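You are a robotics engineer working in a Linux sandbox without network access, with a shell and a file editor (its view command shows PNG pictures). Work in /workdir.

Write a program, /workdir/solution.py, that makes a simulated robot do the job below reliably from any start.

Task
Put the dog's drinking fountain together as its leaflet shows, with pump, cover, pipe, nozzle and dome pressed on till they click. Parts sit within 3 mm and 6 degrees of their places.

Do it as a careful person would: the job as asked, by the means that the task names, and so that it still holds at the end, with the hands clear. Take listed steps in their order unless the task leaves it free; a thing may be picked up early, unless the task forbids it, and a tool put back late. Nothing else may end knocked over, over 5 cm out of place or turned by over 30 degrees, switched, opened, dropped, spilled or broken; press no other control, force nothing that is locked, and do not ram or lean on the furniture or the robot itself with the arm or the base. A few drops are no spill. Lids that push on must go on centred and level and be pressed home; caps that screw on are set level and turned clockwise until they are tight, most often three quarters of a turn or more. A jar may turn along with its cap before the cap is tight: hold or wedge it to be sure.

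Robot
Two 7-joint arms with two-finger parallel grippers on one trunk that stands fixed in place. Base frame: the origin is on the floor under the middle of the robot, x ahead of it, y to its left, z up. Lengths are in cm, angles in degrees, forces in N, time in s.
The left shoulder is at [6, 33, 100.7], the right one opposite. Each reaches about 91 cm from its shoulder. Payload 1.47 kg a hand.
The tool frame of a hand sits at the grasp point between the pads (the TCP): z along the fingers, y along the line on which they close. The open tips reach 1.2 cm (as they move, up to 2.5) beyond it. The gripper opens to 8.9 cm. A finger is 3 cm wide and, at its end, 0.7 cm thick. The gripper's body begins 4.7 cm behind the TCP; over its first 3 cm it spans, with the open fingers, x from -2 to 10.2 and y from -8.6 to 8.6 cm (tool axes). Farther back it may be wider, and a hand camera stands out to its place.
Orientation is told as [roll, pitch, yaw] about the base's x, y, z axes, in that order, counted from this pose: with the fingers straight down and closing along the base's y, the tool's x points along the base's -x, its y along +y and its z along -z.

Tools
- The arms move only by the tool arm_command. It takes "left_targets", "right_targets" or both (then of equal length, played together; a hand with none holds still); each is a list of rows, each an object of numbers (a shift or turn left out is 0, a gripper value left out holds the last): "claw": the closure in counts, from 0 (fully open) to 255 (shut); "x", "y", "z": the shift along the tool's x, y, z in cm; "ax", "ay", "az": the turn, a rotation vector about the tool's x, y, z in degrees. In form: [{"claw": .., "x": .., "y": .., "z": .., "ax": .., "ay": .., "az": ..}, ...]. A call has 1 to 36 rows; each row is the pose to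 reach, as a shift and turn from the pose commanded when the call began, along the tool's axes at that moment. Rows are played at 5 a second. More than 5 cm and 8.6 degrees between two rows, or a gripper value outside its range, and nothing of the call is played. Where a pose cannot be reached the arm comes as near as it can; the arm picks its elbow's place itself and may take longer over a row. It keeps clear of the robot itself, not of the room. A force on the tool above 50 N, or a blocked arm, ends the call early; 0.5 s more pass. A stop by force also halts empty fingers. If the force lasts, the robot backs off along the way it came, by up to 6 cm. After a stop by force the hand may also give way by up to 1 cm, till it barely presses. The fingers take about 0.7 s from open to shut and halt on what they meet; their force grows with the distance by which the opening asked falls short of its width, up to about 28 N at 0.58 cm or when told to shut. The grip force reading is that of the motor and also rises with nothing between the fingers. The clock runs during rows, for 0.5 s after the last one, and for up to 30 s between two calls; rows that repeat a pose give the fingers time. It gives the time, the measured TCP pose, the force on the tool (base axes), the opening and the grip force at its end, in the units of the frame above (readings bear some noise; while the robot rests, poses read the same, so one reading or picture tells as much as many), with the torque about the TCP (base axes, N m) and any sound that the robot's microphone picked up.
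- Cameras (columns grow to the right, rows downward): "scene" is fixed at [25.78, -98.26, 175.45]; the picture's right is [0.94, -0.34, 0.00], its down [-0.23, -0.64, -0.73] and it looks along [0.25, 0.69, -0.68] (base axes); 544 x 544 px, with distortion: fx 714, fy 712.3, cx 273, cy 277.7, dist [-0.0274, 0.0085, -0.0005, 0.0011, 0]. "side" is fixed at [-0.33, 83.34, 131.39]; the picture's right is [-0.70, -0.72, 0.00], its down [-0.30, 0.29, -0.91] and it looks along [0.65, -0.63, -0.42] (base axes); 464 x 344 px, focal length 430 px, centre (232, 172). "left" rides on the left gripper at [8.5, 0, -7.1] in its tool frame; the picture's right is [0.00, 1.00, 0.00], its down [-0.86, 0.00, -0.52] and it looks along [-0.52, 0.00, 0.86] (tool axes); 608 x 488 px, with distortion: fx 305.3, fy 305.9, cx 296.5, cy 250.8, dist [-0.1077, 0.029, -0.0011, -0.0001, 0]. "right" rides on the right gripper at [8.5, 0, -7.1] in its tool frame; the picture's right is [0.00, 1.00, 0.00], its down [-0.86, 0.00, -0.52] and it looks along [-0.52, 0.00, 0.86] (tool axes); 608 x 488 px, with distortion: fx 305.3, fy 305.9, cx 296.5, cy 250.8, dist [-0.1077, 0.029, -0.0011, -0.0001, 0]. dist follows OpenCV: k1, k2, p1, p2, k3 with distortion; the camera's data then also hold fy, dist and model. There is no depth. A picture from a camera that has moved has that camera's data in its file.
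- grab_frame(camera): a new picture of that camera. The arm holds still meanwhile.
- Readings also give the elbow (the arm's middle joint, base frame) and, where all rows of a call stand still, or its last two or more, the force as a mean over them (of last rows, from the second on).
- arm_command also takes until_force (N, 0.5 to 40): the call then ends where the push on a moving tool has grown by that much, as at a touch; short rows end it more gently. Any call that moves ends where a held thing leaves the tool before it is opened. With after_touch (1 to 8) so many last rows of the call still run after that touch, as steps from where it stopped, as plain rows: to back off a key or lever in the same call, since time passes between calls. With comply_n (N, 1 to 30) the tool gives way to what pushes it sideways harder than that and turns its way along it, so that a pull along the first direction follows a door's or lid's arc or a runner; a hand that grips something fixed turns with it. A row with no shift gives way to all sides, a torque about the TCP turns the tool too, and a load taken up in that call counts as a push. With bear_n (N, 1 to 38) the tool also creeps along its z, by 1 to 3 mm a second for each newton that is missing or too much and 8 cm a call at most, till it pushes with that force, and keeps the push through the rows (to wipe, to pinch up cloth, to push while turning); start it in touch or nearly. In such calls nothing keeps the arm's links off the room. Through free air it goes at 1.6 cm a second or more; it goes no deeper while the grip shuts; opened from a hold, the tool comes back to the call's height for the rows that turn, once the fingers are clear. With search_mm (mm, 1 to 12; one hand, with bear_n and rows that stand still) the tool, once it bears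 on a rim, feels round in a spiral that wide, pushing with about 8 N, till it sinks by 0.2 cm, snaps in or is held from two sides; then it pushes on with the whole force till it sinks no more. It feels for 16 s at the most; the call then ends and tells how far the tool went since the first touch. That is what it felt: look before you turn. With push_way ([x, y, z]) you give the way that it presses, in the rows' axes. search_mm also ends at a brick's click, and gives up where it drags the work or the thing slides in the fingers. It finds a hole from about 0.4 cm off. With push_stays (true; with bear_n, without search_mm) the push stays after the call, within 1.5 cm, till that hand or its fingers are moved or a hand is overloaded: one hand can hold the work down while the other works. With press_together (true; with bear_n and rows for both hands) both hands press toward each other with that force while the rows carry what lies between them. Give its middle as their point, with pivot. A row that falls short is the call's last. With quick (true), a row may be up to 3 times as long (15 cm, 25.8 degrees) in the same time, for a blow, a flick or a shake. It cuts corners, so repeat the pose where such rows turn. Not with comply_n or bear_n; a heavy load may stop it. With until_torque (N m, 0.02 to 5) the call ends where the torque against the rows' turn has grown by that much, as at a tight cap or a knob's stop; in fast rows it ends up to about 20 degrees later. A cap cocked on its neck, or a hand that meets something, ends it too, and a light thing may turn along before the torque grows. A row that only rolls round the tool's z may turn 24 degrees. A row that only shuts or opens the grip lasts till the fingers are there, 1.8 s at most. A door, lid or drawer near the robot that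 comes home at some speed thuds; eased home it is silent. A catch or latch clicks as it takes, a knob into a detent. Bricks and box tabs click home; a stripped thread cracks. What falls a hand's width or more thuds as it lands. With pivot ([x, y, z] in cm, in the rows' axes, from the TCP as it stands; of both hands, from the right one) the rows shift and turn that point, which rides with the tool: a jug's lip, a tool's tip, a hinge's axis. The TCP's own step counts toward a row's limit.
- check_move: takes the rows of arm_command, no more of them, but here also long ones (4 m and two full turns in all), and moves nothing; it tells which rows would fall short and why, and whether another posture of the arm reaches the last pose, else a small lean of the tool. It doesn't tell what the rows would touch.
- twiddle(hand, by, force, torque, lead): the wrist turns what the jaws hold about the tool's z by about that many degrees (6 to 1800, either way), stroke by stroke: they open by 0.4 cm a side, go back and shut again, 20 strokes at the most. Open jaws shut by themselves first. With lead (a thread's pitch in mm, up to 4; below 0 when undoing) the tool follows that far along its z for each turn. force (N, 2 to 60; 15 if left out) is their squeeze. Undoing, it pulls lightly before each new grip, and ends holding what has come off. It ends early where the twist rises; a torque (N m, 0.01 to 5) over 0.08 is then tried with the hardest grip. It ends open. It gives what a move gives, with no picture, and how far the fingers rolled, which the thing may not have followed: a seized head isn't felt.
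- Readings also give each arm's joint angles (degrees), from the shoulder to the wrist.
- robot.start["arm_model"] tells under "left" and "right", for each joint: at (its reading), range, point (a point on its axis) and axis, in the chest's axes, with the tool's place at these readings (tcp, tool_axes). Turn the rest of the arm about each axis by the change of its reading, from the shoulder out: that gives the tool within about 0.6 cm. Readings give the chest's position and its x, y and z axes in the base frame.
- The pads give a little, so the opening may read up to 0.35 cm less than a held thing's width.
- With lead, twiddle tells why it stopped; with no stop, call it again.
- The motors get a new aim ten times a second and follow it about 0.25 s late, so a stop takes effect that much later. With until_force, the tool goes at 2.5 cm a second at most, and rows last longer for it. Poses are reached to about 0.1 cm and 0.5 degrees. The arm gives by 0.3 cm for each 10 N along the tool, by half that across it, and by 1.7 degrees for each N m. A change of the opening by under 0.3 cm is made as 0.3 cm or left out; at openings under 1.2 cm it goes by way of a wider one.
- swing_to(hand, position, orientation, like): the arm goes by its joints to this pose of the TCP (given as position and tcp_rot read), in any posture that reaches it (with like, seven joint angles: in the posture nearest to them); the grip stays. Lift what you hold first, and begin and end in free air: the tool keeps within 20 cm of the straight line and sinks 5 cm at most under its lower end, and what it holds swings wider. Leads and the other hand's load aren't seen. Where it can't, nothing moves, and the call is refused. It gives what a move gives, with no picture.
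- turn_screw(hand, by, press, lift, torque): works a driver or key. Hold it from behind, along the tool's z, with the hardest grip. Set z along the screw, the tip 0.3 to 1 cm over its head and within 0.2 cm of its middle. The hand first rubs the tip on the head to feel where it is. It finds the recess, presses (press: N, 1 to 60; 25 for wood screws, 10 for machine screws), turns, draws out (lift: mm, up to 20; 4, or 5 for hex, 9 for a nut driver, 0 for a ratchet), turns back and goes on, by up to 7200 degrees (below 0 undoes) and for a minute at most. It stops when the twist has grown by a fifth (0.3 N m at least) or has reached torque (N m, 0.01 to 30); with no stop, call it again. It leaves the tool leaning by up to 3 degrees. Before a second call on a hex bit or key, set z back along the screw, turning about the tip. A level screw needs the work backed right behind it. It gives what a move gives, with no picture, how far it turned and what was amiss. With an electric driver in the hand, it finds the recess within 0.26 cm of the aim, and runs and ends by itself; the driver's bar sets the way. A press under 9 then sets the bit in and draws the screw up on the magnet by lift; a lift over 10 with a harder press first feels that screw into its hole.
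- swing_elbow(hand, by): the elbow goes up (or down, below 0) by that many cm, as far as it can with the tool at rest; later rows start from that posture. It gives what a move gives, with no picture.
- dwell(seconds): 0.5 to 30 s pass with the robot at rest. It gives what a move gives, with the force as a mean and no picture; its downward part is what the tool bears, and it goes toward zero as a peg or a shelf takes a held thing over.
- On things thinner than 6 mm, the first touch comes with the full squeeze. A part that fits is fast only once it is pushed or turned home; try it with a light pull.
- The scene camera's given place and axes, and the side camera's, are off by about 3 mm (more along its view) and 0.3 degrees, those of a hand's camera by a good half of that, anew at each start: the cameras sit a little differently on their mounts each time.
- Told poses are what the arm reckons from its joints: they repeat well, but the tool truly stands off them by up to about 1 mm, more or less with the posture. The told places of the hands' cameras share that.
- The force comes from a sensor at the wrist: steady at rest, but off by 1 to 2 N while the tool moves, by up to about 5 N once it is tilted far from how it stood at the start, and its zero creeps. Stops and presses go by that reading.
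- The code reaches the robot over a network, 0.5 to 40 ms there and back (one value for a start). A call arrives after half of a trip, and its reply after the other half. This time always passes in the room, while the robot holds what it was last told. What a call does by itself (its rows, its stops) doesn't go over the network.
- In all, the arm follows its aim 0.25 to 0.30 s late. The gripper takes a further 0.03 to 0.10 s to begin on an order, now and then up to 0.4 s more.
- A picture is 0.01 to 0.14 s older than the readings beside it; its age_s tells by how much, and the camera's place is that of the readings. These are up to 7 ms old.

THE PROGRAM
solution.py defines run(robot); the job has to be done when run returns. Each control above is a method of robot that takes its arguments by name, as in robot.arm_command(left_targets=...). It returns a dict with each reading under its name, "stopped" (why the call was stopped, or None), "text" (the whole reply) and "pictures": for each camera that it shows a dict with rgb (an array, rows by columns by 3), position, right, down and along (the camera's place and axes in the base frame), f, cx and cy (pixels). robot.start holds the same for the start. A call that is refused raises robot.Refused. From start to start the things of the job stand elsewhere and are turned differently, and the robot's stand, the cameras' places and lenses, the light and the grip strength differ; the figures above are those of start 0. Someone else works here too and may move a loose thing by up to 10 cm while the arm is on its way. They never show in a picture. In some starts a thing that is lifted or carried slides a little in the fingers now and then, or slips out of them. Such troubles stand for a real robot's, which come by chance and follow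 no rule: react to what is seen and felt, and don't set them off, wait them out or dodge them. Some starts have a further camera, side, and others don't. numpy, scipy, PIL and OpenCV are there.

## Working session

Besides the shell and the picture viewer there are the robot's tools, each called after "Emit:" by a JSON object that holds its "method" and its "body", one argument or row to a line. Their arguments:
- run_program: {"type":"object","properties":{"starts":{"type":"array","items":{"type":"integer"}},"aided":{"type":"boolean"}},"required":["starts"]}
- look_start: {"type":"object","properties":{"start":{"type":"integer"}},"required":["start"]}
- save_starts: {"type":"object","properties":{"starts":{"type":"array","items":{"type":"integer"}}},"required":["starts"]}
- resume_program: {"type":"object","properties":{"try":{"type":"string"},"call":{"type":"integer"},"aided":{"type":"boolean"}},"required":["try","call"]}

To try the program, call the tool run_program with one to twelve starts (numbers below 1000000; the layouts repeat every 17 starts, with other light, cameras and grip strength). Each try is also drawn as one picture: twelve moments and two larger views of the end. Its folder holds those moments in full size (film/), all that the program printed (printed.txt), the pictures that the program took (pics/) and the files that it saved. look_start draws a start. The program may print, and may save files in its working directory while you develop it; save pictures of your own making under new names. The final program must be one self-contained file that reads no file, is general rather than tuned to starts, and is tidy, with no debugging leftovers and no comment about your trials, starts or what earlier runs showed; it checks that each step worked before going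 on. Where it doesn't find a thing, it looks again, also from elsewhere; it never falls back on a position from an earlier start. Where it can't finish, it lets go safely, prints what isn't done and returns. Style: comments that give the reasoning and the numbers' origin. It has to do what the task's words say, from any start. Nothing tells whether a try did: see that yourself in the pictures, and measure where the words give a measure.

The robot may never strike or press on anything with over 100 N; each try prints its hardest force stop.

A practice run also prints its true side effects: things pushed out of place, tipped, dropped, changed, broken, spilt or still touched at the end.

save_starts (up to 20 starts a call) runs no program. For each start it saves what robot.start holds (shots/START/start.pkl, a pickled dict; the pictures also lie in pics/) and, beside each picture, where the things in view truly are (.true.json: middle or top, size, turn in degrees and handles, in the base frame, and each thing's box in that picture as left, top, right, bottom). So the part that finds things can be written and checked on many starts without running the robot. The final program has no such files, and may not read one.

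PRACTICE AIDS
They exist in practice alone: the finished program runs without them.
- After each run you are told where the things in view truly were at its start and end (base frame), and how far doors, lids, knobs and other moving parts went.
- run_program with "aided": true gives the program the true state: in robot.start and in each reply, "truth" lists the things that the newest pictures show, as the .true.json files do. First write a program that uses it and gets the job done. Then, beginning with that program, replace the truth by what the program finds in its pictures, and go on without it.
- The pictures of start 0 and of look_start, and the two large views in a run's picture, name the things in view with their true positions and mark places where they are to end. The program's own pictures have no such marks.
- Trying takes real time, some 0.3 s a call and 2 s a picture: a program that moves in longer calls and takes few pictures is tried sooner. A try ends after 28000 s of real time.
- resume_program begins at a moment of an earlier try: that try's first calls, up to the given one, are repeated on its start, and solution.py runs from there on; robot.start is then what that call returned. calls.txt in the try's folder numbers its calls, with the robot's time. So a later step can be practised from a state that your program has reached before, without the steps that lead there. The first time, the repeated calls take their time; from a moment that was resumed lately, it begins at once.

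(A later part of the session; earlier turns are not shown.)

```bash
cd /workdir; cat src/0_head.py src/a_geometry.py src/b_parts.py
```

```text
"""Puts the dog's drinking fountain together as its leaflet shows."""
from dataclasses import dataclass
from functools import cache
from itertools import product

import cv2
import numpy as np
from scipy import ndimage
from scipy.spatial.transform import Rotation

# ---------------------------------------------------------------------------------------------
# Poses are 4 x 4 matrices in the base frame; lengths are in cm and angles in degrees.
# ---------------------------------------------------------------------------------------------

X, Y, Z = np.eye(3)


def shift(*by):
    pose = np.eye(4)
    pose[:3, 3] = by
    return pose


def turn(vector):
    """The rotation about `vector` by its length."""
    pose = np.eye(4)
    pose[:3, :3] = Rotation.from_rotvec(vector, degrees=True).as_matrix()
    return pose


def raised(pose, by):
    return shift(0, 0, by) @ pose


def place_of(poses):
    return poses[..., :3, 3]


def carry(poses, points):
    moved = points @ poses[..., :3, :3].swapaxes(-1, -2)
    return moved + (place_of(poses) if poses.ndim == 2 else place_of(poses)[..., None, :])


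def inverse(pose):
    return np.linalg.inv(pose)


def rotation_of(pose):
    return Rotation.from_matrix(pose[:3, :3]).as_rotvec(degrees=True)


def length(vectors):
    return np.linalg.norm(vectors, axis=-1)


def unit(vectors):
    return vectors / np.maximum(length(vectors), 1e-9)[..., None]


def apart(a, b):
    """The level distance between two places."""
    return length(np.asarray(a)[..., :2] - np.asarray(b)[..., :2])


def gap(a, b):
    """The distance and the angle between two poses."""
    return np.array([length(place_of(a) - place_of(b)), length(rotation_of(inverse(a) @ b))])


def nearest(poses, pose):
    return poses[np.abs(poses - pose).sum((1, 2)).argmin()]


def lattice(span, step, *axes):
    """Shifts of up to `span` along the given axes."""
    steps = np.arange(-round(span / step), round(span / step) + 1) * step
    return np.array(list(product(steps, repeat=len(axes)))) @ np.array(axes)


def bearing(vectors):
    return np.degrees(np.arctan2(vectors[..., 1], vectors[..., 0]))


def heading(angle):
    return np.array([np.cos(np.radians(angle)), np.sin(np.radians(angle)), 0.0])


def wrap(angle, period=360):
    return (angle + period / 2) % period - period / 2


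def angle_between(a, b):
    return np.degrees(np.arccos(np.clip(unit(a) @ unit(b), -1, 1)))


def tipping(a, b):
    """The smallest rotation that takes direction a to direction b."""
    return turn(unit(np.cross(a, b)) * angle_between(a, b))


def arc(radius, first, last, count):
    return [tuple(radius * heading(a)[:2]) for a in np.linspace(first, last, count)]


def rounded(width, depth, radius):
    """The outline of a rectangle about the origin, with rounded corners."""
    inner = np.array([width, depth]) / 2 - radius
    return [tuple(inner * np.sign(heading(a + 45)[:2]) + point)
            for a in range(0, 360, 90) for point in arc(radius, a, a + 90, 4)]


# ---------------------------------------------------------------------------------------------
# Solids. Each tells what lies inside it, which edges an eye sees on it, and points of its skin.
# ---------------------------------------------------------------------------------------------

class Outline:
    """A counter-clockwise polygon from which a solid is swept."""
    CELL = 0.02

    def __init__(self, corners):
        self.corners = np.array(corners, float)
        self.sides = np.roll(self.corners, -1, 0) - self.corners
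        self.normals = unit(self.sides)[:, ::-1] * [1, -1]
        before, after = unit(np.roll(self.sides, 1, 0)), unit(self.sides)
        self.bends = np.degrees(np.arctan2(before[:, 0] * after[:, 1] - before[:, 1] * after[:, 0],
                                           (before * after).sum(1)))
        self.origin = self.corners.min(0) - 5 * self.CELL
        cells = np.round((self.corners - self.origin) / self.CELL).astype(np.int32)
        filled = cv2.fillPoly(np.zeros(cells.max(0)[::-1] + 5, np.uint8), [cells], 1)
        # Shrunk a little, so that a line of sight may graze the solid.
        self.filled = cv2.erode(filled, np.ones((5, 5), np.uint8)) > 0

    def holds(self, a, b):
        rows, columns = self.filled.shape
        return self.filled[np.clip(((b - self.origin[1]) / self.CELL + 0.5).astype(int), 0, rows - 1),
                           np.clip(((a - self.origin[0]) / self.CELL + 0.5).astype(int), 0, columns - 1)]

    def walk(self, step):
        """Points along the outline, and the side that each lies on."""
        counts = np.ceil(length(self.sides) / step).astype(int)
        side = np.repeat(np.arange(len(counts)), counts)
        share = np.concatenate([(np.arange(n) + 0.5) / n for n in counts])
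        return self.corners[side] + share[:, None] * self.sides[side], side


class Solid:
    """Its ridges are rows of: point, direction, and the normals of the two faces that meet."""
    STEP = 0.3

    def edges(self, eye):
        """Points and directions of the edges that face the eye, and which are contours."""
        points, directions, first, second = self.ridges.transpose(1, 0, 2)
        facing = [((eye - points) * normals).sum(1) > 0 for normals in (first, second)]
        contour = facing[0] != facing[1]
        shown = contour | facing[0] & ((first * second).sum(1) < 0.82)
        return points[shown], directions[shown], contour[shown]


class Lathe(Solid):
    """An outline of (radius, height) corners swept round the z axis. A third number is a corner's chamfer."""

    def __init__(self, *corners):
        points = np.array([corner[:2] for corner in corners], float)
        self.outline = outline = Outline([
            points[k] + unit(points[(k + side) % len(points)] - points[k]) * sum(corner[2:])
            for k, corner in enumerate(corners) for side in (-1, 1)[:len(corner) - 1]])
        self.ridges = np.concatenate([
            np.stack([self.ring(corner, radius), self.ring(None, radius),
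                      self.ring(outline.normals[k - 1], radius), self.ring(outline.normals[k], radius)], 1)
            for k, corner in enumerate(outline.corners) for radius in corner[:1]
            if radius > 0 and outline.bends[k] > 0])
        points, side = outline.walk(self.STEP)
        self.skin, self.normals = (
            np.concatenate([self.ring(v, r) for v, r in zip(vectors, points[:, 0]) if r > 0])
            for vectors in (points, outline.normals[side]))
        steep = (outline.normals[side, 0] > 0.1) & (points[:, 0] > 0)
        self.walls = points[steep], unit(outline.sides)[side[steep]], outline.normals[side[steep]]

    def ring(self, vector, radius):
        """A (radial, upward) vector, or the tangent, at even steps round a circle."""
        count = max(24, int(2 * np.pi * radius / self.STEP))
        angles = np.arange(count) * 2 * np.pi / count
        return self.swept((1, 0), angles + np.pi / 2) if vector is None else self.swept(vector, angles)

    @staticmethod
    def swept(vector, angles):
        radial, upward = np.transpose(vector)
        return np.stack([radial * np.cos(angles), radial * np.sin(angles), upward + 0 * angles], 1)

    def holds(self, points):
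        return self.outline.holds(np.hypot(points[..., 0], points[..., 1]), points[..., 2])

    def edges(self, eye):
        """Adds the lines along which the sight grazes the round walls."""
        points, sides, normals = self.walls
        cosine = (points[:, 0] - normals[:, 1] / normals[:, 0] * (eye[2] - points[:, 1])) / (length(eye[:2]) + 1e-6)
        grazed = np.abs(cosine) < 1
        found = [super().edges(eye)]
        for sign in (-1, 1):
            angles = np.radians(bearing(eye)) + sign * np.arccos(cosine[grazed])
            found.append((self.swept(points[grazed], angles), self.swept(sides[grazed], angles), grazed[grazed]))
        return tuple(np.concatenate(column) for column in zip(*found))


class Prism(Solid):
    """An outline of (x, y) corners drawn up from one height to another."""

    def __init__(self, corners, bottom, top):
        self.outline = outline = Outline(corners)
        self.bottom, self.top = bottom, top
        points, side = outline.walk(self.STEP)
        normals, directions = (np.c_[v, np.zeros(len(v))] for v in (outline.normals, unit(outline.sides)))
        heights = np.arange(bottom + self.STEP / 2, top, self.STEP)
        grid = np.mgrid[tuple(slice(low + self.STEP / 2, high, self.STEP) for low, high in
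                              zip(outline.corners.min(0), outline.corners.max(0)))].reshape(2, -1).T
        ends = ((bottom, -Z), (top, Z))
        self.ridges = np.array(
            [[(*p, z), directions[k], normals[k], up] for z, up in ends for p, k in zip(points, side)]
            + [[(*outline.corners[k], z), Z, normals[k - 1], normals[k]]
               for k in np.flatnonzero(outline.bends > 0) for z in heights])
        self.skin, self.normals = np.array(
            [[(*p, z), up] for z, up in ends for p in grid[outline.holds(*grid.T)]]
            + [[(*p, z), normals[k]] for z in heights for p, k in zip(points, side)]).transpose(1, 0, 2)

    def holds(self, points):
        return (self.outline.holds(points[..., 0], points[..., 1])
                & (points[..., 2] > self.bottom + 0.04) & (points[..., 2] < self.top - 0.04))


def tube(inner, outer, bottom, top, *chamfer):
    return Lathe((inner, bottom), (outer, bottom, *chamfer), (outer, top, *chamfer), (inner, top))


class Body:
    """Solids that move as one. Its own frame has the origin under its foot and z up."""

    def __init__(self, *solids):
        self.solids = solids
        # Shuffled, so that the first few points stand for all.
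        skin = np.concatenate([np.c_[solid.skin, solid.normals] for solid in solids])
        self.skin, self.normals = np.hsplit(np.random.default_rng(0).permutation(skin), 2)
        self.corners = np.concatenate([s.ridges[:, 0] for s in solids])
        self.height = self.corners[:, 2].max()
        self.radius = length(self.corners[:, :2]).max()
        self.middle = (self.corners.min(0) + self.corners.max(0)) / 2
        self.reach = length(self.corners - self.middle).max()

    def edges(self, eye):
        return tuple(np.concatenate(column) for column in zip(*(s.edges(eye) for s in self.solids)))

    def hides(self, points, eye):
        """Which points the body hides from the eye: the sight lines are followed through it."""
        ways = unit(eye - points)
        abreast = ((self.middle - points) * ways).sum(1)
        passing = (length(points + abreast[:, None] * ways - self.middle) < self.reach) & (abreast > -self.reach)
        steps = np.maximum(abreast[passing, None] + np.arange(-self.reach, self.reach, 0.15), 0.1)
        samples = points[passing, None] + steps[..., None] * ways[passing, None]
        hidden = np.zeros(len(points), bool)
        for solid in self.solids:
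            hidden[passing] |= solid.holds(samples).any(1)
        return hidden


# ---------------------------------------------------------------------------------------------
# The fountain's parts. All sizes are those of the product, as measured on the parts themselves.
# ---------------------------------------------------------------------------------------------

@dataclass(frozen=True, eq=False)
class Kind:
    name: str
    colour: str
    body: Body
    seat: float = 0.0       # height of its foot over the basin's foot when it is in place
    entry: float = 0.0      # how far it travels along what guides it before it is home
    drop: float = 0.0       # how much of that it may slide by itself, where the hand has no room to follow
    clicks: bool = False
    wall: tuple = ()        # the round wall that the fingers take: radius, bottom and top
    face: tuple = ()        # where the fingertips press it home: their opening, and the point between them
    repeat: int = 0         # it looks the same after this turn about its axis; 0 for round things
    reversible: bool = False
    leans: tuple = ()       # the angles of its axis from the vertical when it rests on its side
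    clarity: float = 1.0    # how well its edges show, against those of a plain ring


def bar(first, last, width, angle, bottom, top):
    """A thin upright wall along a radius."""
    along, across = heading(angle)[:2], heading(angle + 90)[:2] * width / 2
    return Prism([first * along - across, last * along - across, last * along + across, first * along + across],
                 bottom, top)


BASIN = Kind("basin", "blue", Body(
    Lathe((0, 0), (8.6, 0), (10.28, 6.13), (9.9, 6.25), (8.3, 0.6), (0, 0.6)),
    Lathe((1.75, 0.3), (2.6, 0.3), (2.6, 1.6, 0.15), (1.75, 1.6, 0.15))))
STAND_TOP = 0.8
STAND = Kind("peg stand", "pale", Body(
    Prism(rounded(19, 7, 1.0), 0, STAND_TOP), Lathe((0, 0.4), (0.5, 0.4), (0.5, 3.8), (0, 3.8))), repeat=180)
PUMP = Kind("pump", "black", Body(
    Lathe((0, 0), (1.7, 0, 0.1), (1.7, 2.55), (1.4, 2.55), (1.4, 3.2, 0.12), (0.73, 3.2, 0.12), (0.73, 1.5), (0, 1.5))),
    seat=0.6, entry=1.0, clicks=True, wall=(1.7, 0, 2.5), face=(1.4, 3.2 * Z), leans=(90,))
IMPELLER = Kind("impeller", "pale", Body(
    Lathe((0, 0), (0.68, 0, 0.1), (0.68, 1.6), (1.1, 1.6), (1.1, 1.85), (0, 1.85)),
    *(bar(-1.1, 1.1, 0.18, angle, 1.75, 2.5) for angle in (0, 60, 120))),
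    seat=2.2, entry=1.6, wall=(1.1, 1.2, 2.5), face=(0, 2.5 * Z), repeat=60, leans=(77, 90), clarity=0.5)
COVER = Kind("pump cover", "green", Body(
    Lathe((1.45, 0), (1.7, 0), (1.7, 2.0, 0.13), (0.58, 2.0), (0.58, 3.2, 0.12), (0.39, 3.2), (0.39, 1.7), (1.45, 1.7))),
    seat=3.2, entry=0.6, clicks=True, wall=(1.7, 0, 2.0), face=(0, 3.2 * Z), leans=(90, 132), clarity=0.85)
FOAM = Kind("foam sleeve", "yellow", Body(tube(1.75, 2.6, 0, 3.4, 0.2)),
            seat=1.6, entry=3.6, drop=3.6, wall=(2.6, 0, 3.4), face=(3.9, 3.4 * Z), reversible=True, leans=(90,))
PIPE = Kind("riser pipe", "pale", Body(tube(0.62, 0.9, 0, 8.6, 0.1)),
            seat=5.2, entry=1.2, clicks=True, wall=(0.9, 0, 8.6), face=(0, 8.6 * Z), reversible=True, leans=(90,),
            clarity=0.85)
TOWER = Kind("slotted tower", "pale", Body(tube(2.7, 3.0, 0, 8.0)),
             seat=0.6, entry=4.4, drop=0.7, wall=(3.0, 0, 8.0), face=(5.0, 8.0 * Z), reversible=True, leans=(90,))
HOLDER = Kind("filter holder", "teal", Body(
    Lathe((0.95, 0.8), (2.3, 0.8), (2.3, 0), (2.6, 0), (2.6, 0.8), (5.76, 0.8, 0.15), (5.76, 3.0), (5.48, 3.0),
          (5.48, 1.1), (1.33, 1.1), (1.33, 3.0, 0.1), (0.95, 3.0)),
    bar(1.15, 5.65, 0.3, 0, 0.95, 2.8), bar(1.15, 5.65, 0.3, 180, 0.95, 2.8)),
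    seat=7.8, entry=5.2, wall=(1.33, 1.1, 3.0), face=(3.6, 1.1 * Z), repeat=180)
FILTER = Kind("charcoal filter", "black", Body(
    Prism(arc(5.4, 3.2, 176.8, 19) + arc(1.6, 169.2, 10.8, 7), 0, 1.7)),
    seat=8.9, entry=1.9, drop=1.55, face=(0, 3.2 * Y + 1.7 * Z), repeat=360, reversible=True)
PLATE = Kind("steel plate", "pale", Body(
    Lathe((0.95, 0.8), (5.9, 0.8), (5.9, 0), (6.2, 0), (6.2, 1.1, 0.15), (1.5, 1.1), (1.5, 2.4, 0.1), (0.95, 2.4))),
    seat=10.0, entry=3.0, wall=(1.5, 1.1, 2.4), face=(4.0, 1.1 * Z))
NOZZLE = Kind("nozzle", "orange", Body(
    Lathe((0.93, 0, 0.12), (1.3, 0), (1.3, 2.2, 0.13), (0.6, 2.2), (0.6, 3.2, 0.12), (0, 3.2), (0, 1.2), (0.93, 1.2))),
    seat=12.6, entry=1.2, clicks=True, wall=(1.3, 0, 2.2), face=(0, 3.2 * Z), leans=(90, 125), clarity=0.75)
DOME = Kind("dome", "pale", Body(
    Lathe((0.63, 0), (2.4, 0), (2.4, 1.0), (2.25, 1.4), (1.8, 1.75), (1.0, 2.0), (0, 2.1), (0, 1.1), (0.63, 1.1))),
    seat=14.8, entry=1.0, clicks=True, wall=(2.4, 0, 1.0), face=(0, 2.1 * Z))

# The leaflet's steps 2 to 12; step 1 is the basin, which already stands on the table.
ORDER = (PUMP, IMPELLER, COVER, FOAM, PIPE, TOWER, HOLDER, FILTER, FILTER, PLATE, NOZZLE, DOME)


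def width_of(kind):
    """What the fingers close on. A filter is taken from its straight face to its arc, 1.6 cm beside its middle."""
    return 2 * kind.wall[0] if kind.wall else 4.8


@dataclass(eq=False)
class Thing:
    kind: Kind
    pose: np.ndarray
    score: float = 0.0

    @property
    def middle(self):
        return carry(self.pose, self.kind.body.middle)

    @property
    def axis(self):
        return self.pose[:3, 2]


# ---------------------------------------------------------------------------------------------
# The hand, in its tool frame; outlines as measured on the gripper.
# ---------------------------------------------------------------------------------------------

SHOULDER = np.array([6, 33, 100.7])     # the left one
WIDEST = 8.88
PAD_WIDTH, PAD_LENGTH, PAD_CORNER = 3.1, 4.0, 0.5
PAD = Body(Prism(np.array(rounded(PAD_WIDTH, PAD_LENGTH, PAD_CORNER)) - [0, PAD_LENGTH / 2], 0.2, 0.72),
           Prism(np.array(rounded(2.9, 3.75, 0.35)) - [0, PAD_LENGTH / 2], 0.02, 0.2))
LINKS = Body(Prism([(0.7, -0.9), (0.7, -4.2), (1.35, -4.2), (1.35, -0.9)], -0.95, 0.95),
             Prism([(0.2, -4.0), (0.0, -5.5), (0.2, -7.2), (1.7, -7.2), (1.7, -4.0)], -1.5, 1.5),
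             Prism([(1.6, -4.2), (1.6, -7.2), (3.2, -8.8), (4.2, -7.9), (4.2, -6.7)], -0.8, 0.8))
PALM = Body(Prism([(-1.9, -4.7), (-2.0, -7.7), (-3.8, -14), (-3.8, -17), (3.8, -17), (3.8, -14), (2.4, -4.7)], -3.8, 3.8),
            Prism([(-1.7, -4.7), (-1.9, -12), (2.4, -12), (2.1, -4.7)], -5.3, 5.3),
            Prism([(-5.8, -8.1), (-5.8, -12.5), (-3, -12.5), (-3, -8.1)], -1.9, 1.9))
CAMERA = Body(Prism([(9.3, -6.6), (7.4, -7.8), (3.6, -12), (3.6, -13), (9.2, -10.3), (11.2, -8.9)], -1.5, 1.5))
FLANGE = Body(tube(0, 4.5, -28, -17))
CAMERA_PLACE = np.array([8.5, 0, -7.1])


def tip_of(opening):
    """How far the fingertips reach beyond the TCP: the fingers swing on links."""
    return float(np.interp(opening, [0, 0.8, 1.9, 3.7, 5.4, 7.2, 8.9], [2.4, 2.47, 2.5, 2.43, 2.18, 1.79, 1.2]))


def hand_bodies(opening):
    """The hand's bodies with their poses: first the two pads, last the camera."""
    fingers = [turn(Z * angle) @ shift(0, -opening / 2, tip_of(opening)) @ turn(X * 90) for angle in (0, 180)]
    return ([(PAD, pose) for pose in fingers] + [(LINKS, pose @ turn(Y * -90)) for pose in fingers]
            + [(PALM, turn(X * 90)), (CAMERA, turn(X * 90))])
```

```bash
cd /workdir; cat src/e_arm.py
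```

```text
# ---------------------------------------------------------------------------------------------
# One arm with its hand and camera.
# ---------------------------------------------------------------------------------------------

class Trouble(Exception):
    """A step did not go as it should. The work is then looked over, and the step tried again."""


DOWN = turn(X * 180)    # the fingers point down, and the camera is on the side away from the robot
STRAIGHT = 64.9         # from shoulder to wrist with the elbow straight, by the arm's model


def leaning(azimuth, tilt):
    """The hand with its fingers `tilt` off the vertical, pointing toward an azimuth."""
    return turn(Z * azimuth) @ turn(Y * -tilt) @ DOWN


def between(first, last, step):
    """Poses on the straight way, at most `step` cm and 7.5 degrees apart (a row may turn by 8.6)."""
    count = max(1, int(np.ceil(max(gap(first, last) / (step, 7.5)))))
    way, spin = place_of(last) - place_of(first), rotation_of(inverse(first) @ last)
    return [shift(*way * k / count) @ first @ turn(spin * k / count) for k in range(1, count + 1)]


class Link:
    """The robot, with its latest readings and the count of push fits that have been heard to hold."""

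    def __init__(self, robot):
        self.robot, self.readings, self.clicks = robot, dict(robot.start), 0

    def call(self, control, **arguments):
        try:
            reply = getattr(self.robot, control)(**arguments)
        except self.robot.Refused as refusal:
            raise Trouble(f"the robot refused ({refusal})") from None
        self.readings.update(reply)
        heard = str(reply.get("heard"))
        self.clicks += heard.count("snap") - heard.count("pop")
        return reply


class Arm:
    def __init__(self, link, side):
        self.link, self.side = link, side
        self.sign = 1 if side == "left" else -1
        self.shoulder = SHOULDER * (1, self.sign, 1)
        self.home = shift(32, 50 * self.sign, 108) @ leaning(30 * self.sign, 0)
        self.mount, self.table_colour = np.zeros(3), None
        self.load = None        # the part in the fingers, with its pose in the tool frame

    def read(self, name):
        return np.array(self.link.readings[f"{self.side}_{name}"], float)

    @property
    def pose(self):
        roll, pitch, yaw = self.read("tcp_rot")
        return shift(*self.read("position")) @ turn(Z * yaw) @ turn(Y * pitch) @ turn(X * roll) @ turn(Y * 180)

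    @property
    def opening(self):
        return float(self.read("gripper_width"))

    @property
    def holds(self):
        """Fingers that have lost a hard part close further; those that have lost the foam feel no spring."""
        return self.load and self.opening > width_of(self.load.kind) - 1 and self.read("grip_force") > 0.7

    def picture(self):
        reply = self.link.call("grab_frame", camera=self.side)
        picture = Picture(reply["pictures"][self.side], self.pose, self.opening, self.mount)
        if self.table_colour is not None:
            picture.sort_colours(self.table_colour)
        return picture

    # What the arm can reach. These take one tool pose or an array of them.

    def wrist(self, poses):
        """By the arm's model the wrist lies 24.7 cm behind the TCP, and from there 7.6 cm toward the shoulder."""
        along = poses[..., :3, 2]
        behind = place_of(poses) - 24.7 * along
        inward = self.shoulder - behind
        return behind + 7.6 * unit(inward - along * (inward * along).sum(-1, keepdims=True))

    def stretch(self, poses):
        return length(self.wrist(poses) - self.shoulder)

    def azimuth(self, poses):
        return bearing(self.wrist(poses) - self.shoulder)

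    def twist(self, poses):
        """How far the hand is rolled against the arm: about the last joint's angle, which ends at 175."""
        across, along = poses[..., :3, 0], poses[..., :3, 2]
        return wrap(bearing(across + along * across[..., 2:] / (1.0001 - along[..., 2:])) - self.azimuth(poses))

    def within_reach(self, pose):
        for _ in range(3):
            pose = shift(*heading(self.azimuth(pose)) * min(0, STRAIGHT - 0.3 - self.stretch(pose))) @ pose
        return pose

    def sweep(self, last):
        """Poses from here to `last` on which the last joint turns the way that avoids its stop."""
        first, joint = self.pose, self.sign * self.read("joint angles")[6]
        twists = (joint + wrap(self.twist(first) - joint), self.twist(last))
        ends = np.array([[*place_of(pose), *rotation_of(tipping(-Z, pose[:3, 2])), self.azimuth(pose) + twist]
                         for pose, twist in zip((first, last), twists)])
        way = ends[1] - ends[0]
        count = 2 + int(max(length(way[:3]) / 3, np.hypot(length(way[3:6]), way[6]) / 6.5))
        return [shift(*row[:3]) @ turn(row[3:6]) @ turn(Z * row[6]) @ DOWN for row in np.linspace(*ends, count)]

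    def can_reach(self, pose, lift):
        """Asks the robot itself, which also knows its joint limits and its own body."""
        way = [self.within_reach(above) for above in self.sweep(raised(pose, lift))[::-4][::-1]]
        return "every row is in reach" in self.link.call("check_move", **self.targets(self.rows(way + [pose])))["text"]

    # Moving.

    def rows(self, poses):
        steps = inverse(self.pose) @ np.array(poses)
        return [dict(zip(("x", "y", "z", "ax", "ay", "az"), map(float, [*place_of(step), *rotation_of(step)])))
                for step in steps]

    def targets(self, rows):
        return {f"{self.side}_targets": rows}

    def play(self, rows, **options):
        """Gives why the call was stopped, or None."""
        return self.link.call("arm_command", **self.targets(rows), **options)["stopped"]

    def move(self, *poses, step=4.0, touch=None):
        """Goes through the poses. With `touch` it ends on meeting that force, and then gives False."""
        path = [row for ends in zip([self.pose, *poses], poses) for row in between(*ends, step)]
        options = {"until_force": touch} if touch else {}
        while path:
            # 22 rows turn by less than half a turn, so that their rotation vectors are unambiguous.
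            stopped = self.play(self.rows(path[:22]), **options)
            if not stopped:
                del path[:22]
            elif "left the tool" in stopped and self.holds:
                # A soft part can lose touch with a pad for a moment.
                del path[:1 + np.argmin([gap(self.pose, row).sum() for row in path[:22]])]
            elif touch and "as much as was asked" in stopped:
                return False
            else:
                raise Trouble(stopped)
        if any(gap(self.pose, poses[-1]) > (0.8, 3)):
            raise Trouble("the arm fell short of its aim")
        return True

    def lower(self, pose):
        """Comes down on a pose from above, as steeply as the reach allows. False if it met something."""
        lifts = np.arange(0, self.pose[2, 3] - pose[2, 3] + 0.01, 1.5)[:0:-1]
        return self.move(*(self.within_reach(raised(pose, lift)) for lift in lifts), pose, touch=5)

    def sink(self, pose):
        """Feels its way down at 1.5 cm/s, at which the arm's lag adds only a few newtons to a touch."""
        return self.move(pose, step=0.3, touch=3)

    def grip(self, opening):
        """The claw's count runs linearly from 8.93 cm at 0 to shut at 255."""
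        self.play([{"claw": float(np.clip((8.93 - opening) / 0.0352, 0, 255))}])

    def nudge(self, step):
        """Shifts the commanded pose, from which a loaded arm stands off."""
        return self.play([dict(zip("xyz", map(float, step @ self.pose[:3, :3])))])

    def bear(self, force, lowest, clicks=np.inf):
        """Pushes straight down until that force, the height `lowest` or that count of clicks, and eases off.

        The arm is a spring of about 13 N/cm that skids outward by a third of what it is bent. The steps
        make up for that and yield to sideways force, which would shove the basin or lever a part off.
        """
        start, unloaded, inward = self.pose[2, 3], self.read("ft_force"), -heading(self.azimuth(self.pose))
        asked, yielded, easing = np.zeros(3), np.zeros(3), False
        for count in range(35):
            felt, bent = self.read("ft_force") - unloaded, self.pose[2, 3] - start - asked[2]
            easing |= felt[2] >= force or self.pose[2, 3] <= lowest or self.link.clicks >= clicks or count > 28
            if easing and bent < 0.2:
                return
            down = -max(bent / 2, min(bent, 0.45)) if easing else np.clip((force - felt[2]) / 15, 0.12, 0.45)
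            yielded += felt * (0.02, 0.02, 0)
            aim = yielded + inward * max(0, bent + down * (easing or felt[2] > 2)) / 3 + (asked[2] - down) * Z
            if self.nudge(aim - asked):
                return
            asked = aim
```

```bash
cd /workdir; cat src/g_job.py
```

```text
# ---------------------------------------------------------------------------------------------
# The job.
# ---------------------------------------------------------------------------------------------

USUAL_LEVEL = 74.0      # a table's usual height: a first guess, until the fingertips have felt it
# Large and coloured things are sought first; what they account for can't be mistaken for a small one.
SOUGHT = (BASIN, HOLDER, PLATE, STAND, FILTER, FILTER, TOWER, PIPE, FOAM, DOME, COVER, NOZZLE, PUMP, IMPELLER)
# What is tried in turn if a part sticks: shifts, and a lean about the pads' axis, which the camera sees worst.
# The chamfers catch a part from about 0.15 cm off, and a snug one wedges at a lean of 2 degrees.
HOPS = [(0 * X, lean) for lean in (0, 3, -3)] + [
    (radius * heading(angle), 0) for radius, count in ((0.22, 4), (0.42, 8)) for angle in np.arange(count) * 360 / count]
ATTEMPTS = 10


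class Job:
    def __init__(self, robot):
        self.link = Link(robot)
        self.arms = [Arm(self.link, side) for side in ("left", "right")]
        self.arm = self.arms[0]     # the one at work; the other is parked
        self.scene = Scene(USUAL_LEVEL)
        self.planner = Planner(self.arms, self.scene)

    # Getting about.

    def use(self, arm):
        for other in self.arms:
            if other is not arm and gap(other.pose, other.home)[0] > 2:
                self.travel(other, other.home)
        self.arm = arm

    def travel(self, arm, goal, opening=None):
        """Takes a hand to above a pose, keeping 3 cm beside and 1.5 cm over all that stands on the way.

        An empty hand also stays above the tallest part, in case that has been moved. A full one goes
        low, so that a part that slips has not far to fall.
        """
        scene = self.scene
        floor = scene.level + (2.5 if arm.load else STAND_TOP + PIPE.body.height)
        heights = widened(np.maximum(scene.heights(scene.stack + scene.loose, with_foreign=True), floor), 3) + 1.5
        skin = [hand_skin(round(width), 0)[0] for width in (arm.opening, opening or 0)]
        skin = np.concatenate(skin + [carry(load.pose, load.kind.body.corners) for load in [arm.load] if load])
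        way = np.array(arm.sweep(goal))
        for _ in range(2):
            points = np.concatenate([carry(way, skin), arm.wrist(way)[:, None] + WRIST], 1)
            needed = way[:, 2, 3] + np.maximum((heights[cells(points)] - points[..., 2]).max(1), 0)
            needed = ndimage.maximum_filter1d(needed, 3)
            way[:, 2, 3] = np.minimum(np.maximum.accumulate(needed), np.maximum.accumulate(needed[::-1])[::-1])
            way = np.array([arm.within_reach(pose) for pose in way])
        if opening is not None and abs(opening - arm.opening) > 0.3:
            arm.move(way[0])
            arm.grip(opening)
        arm.move(*way)

    def reachable(self, arm, tool, lift):
        self.use(arm)
        if arm.can_reach(tool, lift):
            return True
        self.planner.failed.append((arm, tool))
        return False

    # Looking.

    def look(self):
        """A picture from where the hand is, by which the hold on the part in it is brought up to date."""
        arm = self.arm
        picture = arm.picture()
        if arm.load:
            arm.load = hold_in(picture, arm.load)
            if arm.load.score < FAIR / 2:
                raise Trouble("it is not in the fingers as it was taken")
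            picture.add_to_hand(arm.load.kind.body, picture.tool @ arm.load.pose)
        return picture

    def view(self, x, y, height):
        """A picture from above a place. The camera looks a little ahead, past the open fingers."""
        self.use(self.arms[int(y < 0)])
        eye = shift(x, y, self.scene.level + height) @ leaning(0, 39)
        self.travel(self.arm, eye @ shift(*-CAMERA_PLACE), WIDEST)
        return self.look()

    def survey(self):
        """From 42 cm up, three pictures a side show all of the table that the arms reach, twice over."""
        scene, pictures = self.scene, []
        for arm in self.arms:
            own = [self.view(54, arm.sign * y, 42) for y in (52, 30, 8)]
            arm.mount = np.median([mount_error(picture) for picture in own], 0)
            arm.table_colour = table_colour(own, scene.level)
            for picture in own:
                picture.eye += picture.tool[:3, :3] @ arm.mount
                picture.sort_colours(arm.table_colour)
            pictures += own
        scene.map_table(pictures)
        for kind in SOUGHT:
            scene.search(kind, pictures)
        self.take_stock()
        if not scene.stack:
            raise Trouble("the basin is nowhere to be seen")
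        spot = next(self.planner.stops(PUMP, lying=False))[0].poses[0]
        scene.level += self.feel(place_of(spot), opening=0, span=2.0, force=3)
        for thing in scene.stack + scene.loose:
            thing.pose = scene.rested(thing)

    def missing(self):
        kinds = list(SOUGHT)
        for thing in self.scene.stack + self.scene.loose:
            kinds.remove(thing.kind)
        return kinds

    def take_stock(self):
        """Looks for all that is missing from closer by: where there is a lead, and else all over the table."""
        scene, visited = self.scene, []
        all_over = [(x, y) for y in (50, 30, 10, -10, -30, -50) for x in (54, 72)]
        while self.missing():
            spots = [lead for kind in self.missing() for lead in scene.leads.get(kind, [])] + all_over
            spots = [spot for spot in spots if all(apart(spot, other) > 4 for other in visited)]
            if not spots:
                break
            visited.append(spots[0])
            picture = self.view(np.clip(spots[0][0] - 5, 44, 74), spots[0][1], 24)
            scene.map_table([picture])
            for kind in self.missing():
                scene.search(kind, [picture])
        scene.leads.clear()

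    def review(self, picture, place, target=None):
        """Checks the things round a place: those that could have been moved into the hand's way there."""
        scene = self.scene
        gone = [thing for thing in scene.loose if apart(thing.middle, place) < 20 + thing.kind.body.radius
                and not scene.confirm(thing, picture, closely=thing is target)]
        for thing in gone:
            scene.lose(thing)
        for thing in gone:
            scene.search(thing.kind, [picture])
        if gone:
            raise Trouble(f"the {gone[0].kind.name} is no longer where it was")

    # Handling.

    def pick(self, thing):
        """Takes a part up, and gives the site that it is to go to."""
        kind, planner = thing.kind, self.planner
        for _ in range(8):
            arm, pose, grasp, onward = planner.route(thing)
            if self.reachable(arm, pose @ grasp, LIFT):
                break
        else:
            raise Trouble("no arm reaches it")
        self.travel(arm, pose @ grasp, WIDEST)
        # It is looked at from above, and again with the fingertips just over it.
        for stage in ("above", "close"):
            self.review(self.look(), thing.middle, thing)
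            site = planner.site_of(thing)
            pose = nearest(site.poses, pose)
            tool = pose @ grasp
            if angle_between(tool[:3, 2], arm.pose[:3, 2]) > 8 or site.room.shortfall(tool, site.fingers) > 0.65:
                raise Trouble("it has to be taken in another way")
            if stage == "above":
                arm.grip(sum(site.fingers))
                top = carry(thing.pose, kind.body.corners)[:, 2].max()
                tool = lowered_to(top + 1, tool, sum(site.fingers))
            if not arm.lower(tool):
                raise Trouble("the hand met something on its way down")
        # The foam is squeezed by no more than it takes to carry it (2 N).
        arm.grip(width_of(kind) - 0.5 if kind is FOAM else 0)
        self.scene.lose(thing)
        if not -0.9 < arm.opening - width_of(kind) < 0.4:
            arm.grip(sum(site.fingers))
            raise Trouble("the fingers did not close on it as they should")
        shown = thing.pose if kind.repeat and not is_lying(thing) else pose
        arm.load = Thing(kind, inverse(raised(tool, arm.pose[2, 3] - tool[2, 3])) @ shown)
        arm.move(raised(arm.pose, LIFT), step=1.5)
        return onward

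    def place_for(self, sites):
        """The best site and pose for the part in the hand that the arm agrees to."""
        arm = self.arm
        for _ in range(8):
            site, pose = self.planner.placing(arm, arm.load.pose, sites)
            if self.reachable(arm, pose @ inverse(arm.load.pose), site.lift):
                return site, pose
        raise Trouble("the arm does not reach its place")

    def release(self):
        arm = self.arm
        arm.grip(width_of(arm.load.kind) + RELEASE_GAP)
        arm.load = None
        arm.move(arm.within_reach(raised(arm.pose, 4)), step=1.5)

    def set_down(self, sites):
        """Puts the part in the hand on the table."""
        arm = self.arm
        _, pose = self.place_for(sites)
        self.travel(arm, pose @ inverse(arm.load.pose))
        self.review(self.look(), place_of(pose))
        tool = pose @ inverse(arm.load.pose)
        if not arm.lower(raised(tool, 0.8)):
            raise Trouble("something is in the way on the table")
        arm.sink(raised(tool, -0.5))
        self.scene.loose.insert(0, Thing(arm.load.kind, pose))
        self.release()

    def fit(self):
        """Puts the part in the hand on the fountain."""
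        arm, scene, kind = self.arm, self.scene, self.arm.load.kind
        site, pose = self.place_for([self.planner.seat(kind)])
        tool = raised(pose @ inverse(arm.load.pose), site.lift)
        # The part hides its seat from the camera, so the first look is from beside it.
        self.travel(arm, shift(*-heading(bearing(tool[:3, 0])) * (kind.body.radius + 2)) @ tool)
        pictures = []
        for lift in (site.lift, kind.entry + 1.2):
            pictures.append(self.look())
            if not scene.locate_stack(pictures):
                raise Trouble("the fountain is not to be seen")
            site = self.planner.seat(kind)
            pose = nearest(site.poses, pose)
            tool = pose @ inverse(arm.load.pose)
            stop = max(0, site.room.shortfall(tool, site.fingers))
            if stop > kind.drop + 0.4:
                raise Trouble("as it is held now, the hand has no room")
            if lift == site.lift:
                self.travel(arm, raised(tool, lift))
                if not arm.lower(raised(tool, kind.entry + 1.2)):
                    raise Trouble("it met something above its place")
        if kind is FOAM:
            # While it is squeezed it is too oval to pass. Let go on the pump, it springs round and slides down.
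            arm.sink(raised(tool, kind.entry))
            arm.grip(width_of(kind) + 0.15)
        elif not any(self.insert(shift(*hop) @ pose @ turn(arm.load.pose[1, :3] * lean), stop) for hop, lean in HOPS):
            raise Trouble("it does not go in")
        scene.stack.append(Thing(kind, pose))
        self.release()

    def insert(self, pose, stop):
        """Feels the part in the hand down to `stop` above a pose. False if it sticks at the start of its guide."""
        arm, entry = self.arm, self.arm.load.kind.entry
        tool = pose @ inverse(arm.load.pose)
        arm.move(raised(tool, entry + 0.5))
        if not arm.sink(raised(tool, stop - 0.1)):
            arm.bear(6, tool[2, 3] + stop)
        if not arm.holds:
            raise Trouble("it has left the fingers")
        if arm.pose[2, 3] - tool[2, 3] < max(stop + 0.25, entry - 0.5, 0.7 * entry):
            return True
        arm.move(raised(arm.pose, 0.4))
        return False

    def feel(self, point, opening, span, force, clicks=np.inf):
        """Sets the fingertips on a point and presses; gives how much higher than thought it is."""
        for _ in range(8):
            arm, tool = self.planner.pressing(point, opening, self.arm)
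            if self.reachable(arm, tool, 3):
                break
        self.travel(arm, raised(tool, span), opening)
        if arm.lower(raised(tool, span)) and not arm.sink(raised(tool, -span)):
            arm.bear(force, tool[2, 3] - span, clicks)
        height = arm.pose[2, 3] - tool[2, 3]
        arm.move(raised(arm.pose, 1.5))
        return height

    def press(self):
        """Presses the part that was put on last home, and makes sure of its height."""
        thing = self.scene.stack[-1]
        kind = thing.kind
        opening, point = kind.face
        # The push fits all lie in one line, so a press on the last also fastens any that has sprung loose.
        # They take up to 45 N; the robot itself stops at 50.
        due = sum(other.kind.clicks for other in self.scene.stack) if kind.clicks else -np.inf
        for _ in range(3):
            force, clicks = (46, due) if self.link.clicks < due else (5, np.inf)
            height = self.feel(carry(thing.pose, point), opening, kind.entry / 2 + 0.3, force, clicks)
            if abs(height) > 0.3:
                self.scene.lose(thing)
                raise Trouble(f"its top is {height:+.1f} cm off")
            if self.link.clicks >= due:
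                return
        print(f"The {kind.name} is at its height and has borne the full force, but a click has not been heard.")
        self.link.clicks = due

    def empty_hand(self):
        arm = self.arm
        if not arm.holds:
            arm.load = None
        if arm.load:
            self.set_down([site for sites in self.planner.stops(arm.load.kind, lying=True) for site in sites])

    def assemble(self, step):
        """One step of the leaflet, tried until it is done."""
        kind, scene = ORDER[step], self.scene
        for _ in range(ATTEMPTS):
            try:
                self.empty_hand()
                while len(scene.stack) < step + 2:
                    self.take_stock()
                    if not scene.of_kind(kind):
                        raise Trouble("it is nowhere to be seen")
                    site = self.pick(scene.of_kind(kind)[0])
                    self.fit() if site.is_seat else self.set_down([site])
                return self.press()
            except Trouble as trouble:
                print(f"The {kind.name}: {trouble}.")
                scene.leads.setdefault(kind, []).insert(0, place_of(self.arm.pose))
        raise Trouble(f"the {kind.name} could not be fitted")

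    def leave(self):
        """Sets down what is still in the hand, and takes the hands away from the work."""
        for _ in range(3):
            try:
                self.empty_hand()
                return self.use(None)
            except Trouble as trouble:
                print(f"In leaving: {trouble}.")


def run(robot):
    job = Job(robot)
    try:
        job.survey()
        for step in range(len(ORDER)):
            job.assemble(step)
        print("The fountain is put together.")
    except Trouble as trouble:
        print(f"Not done: {trouble}.")
    job.leave()
```

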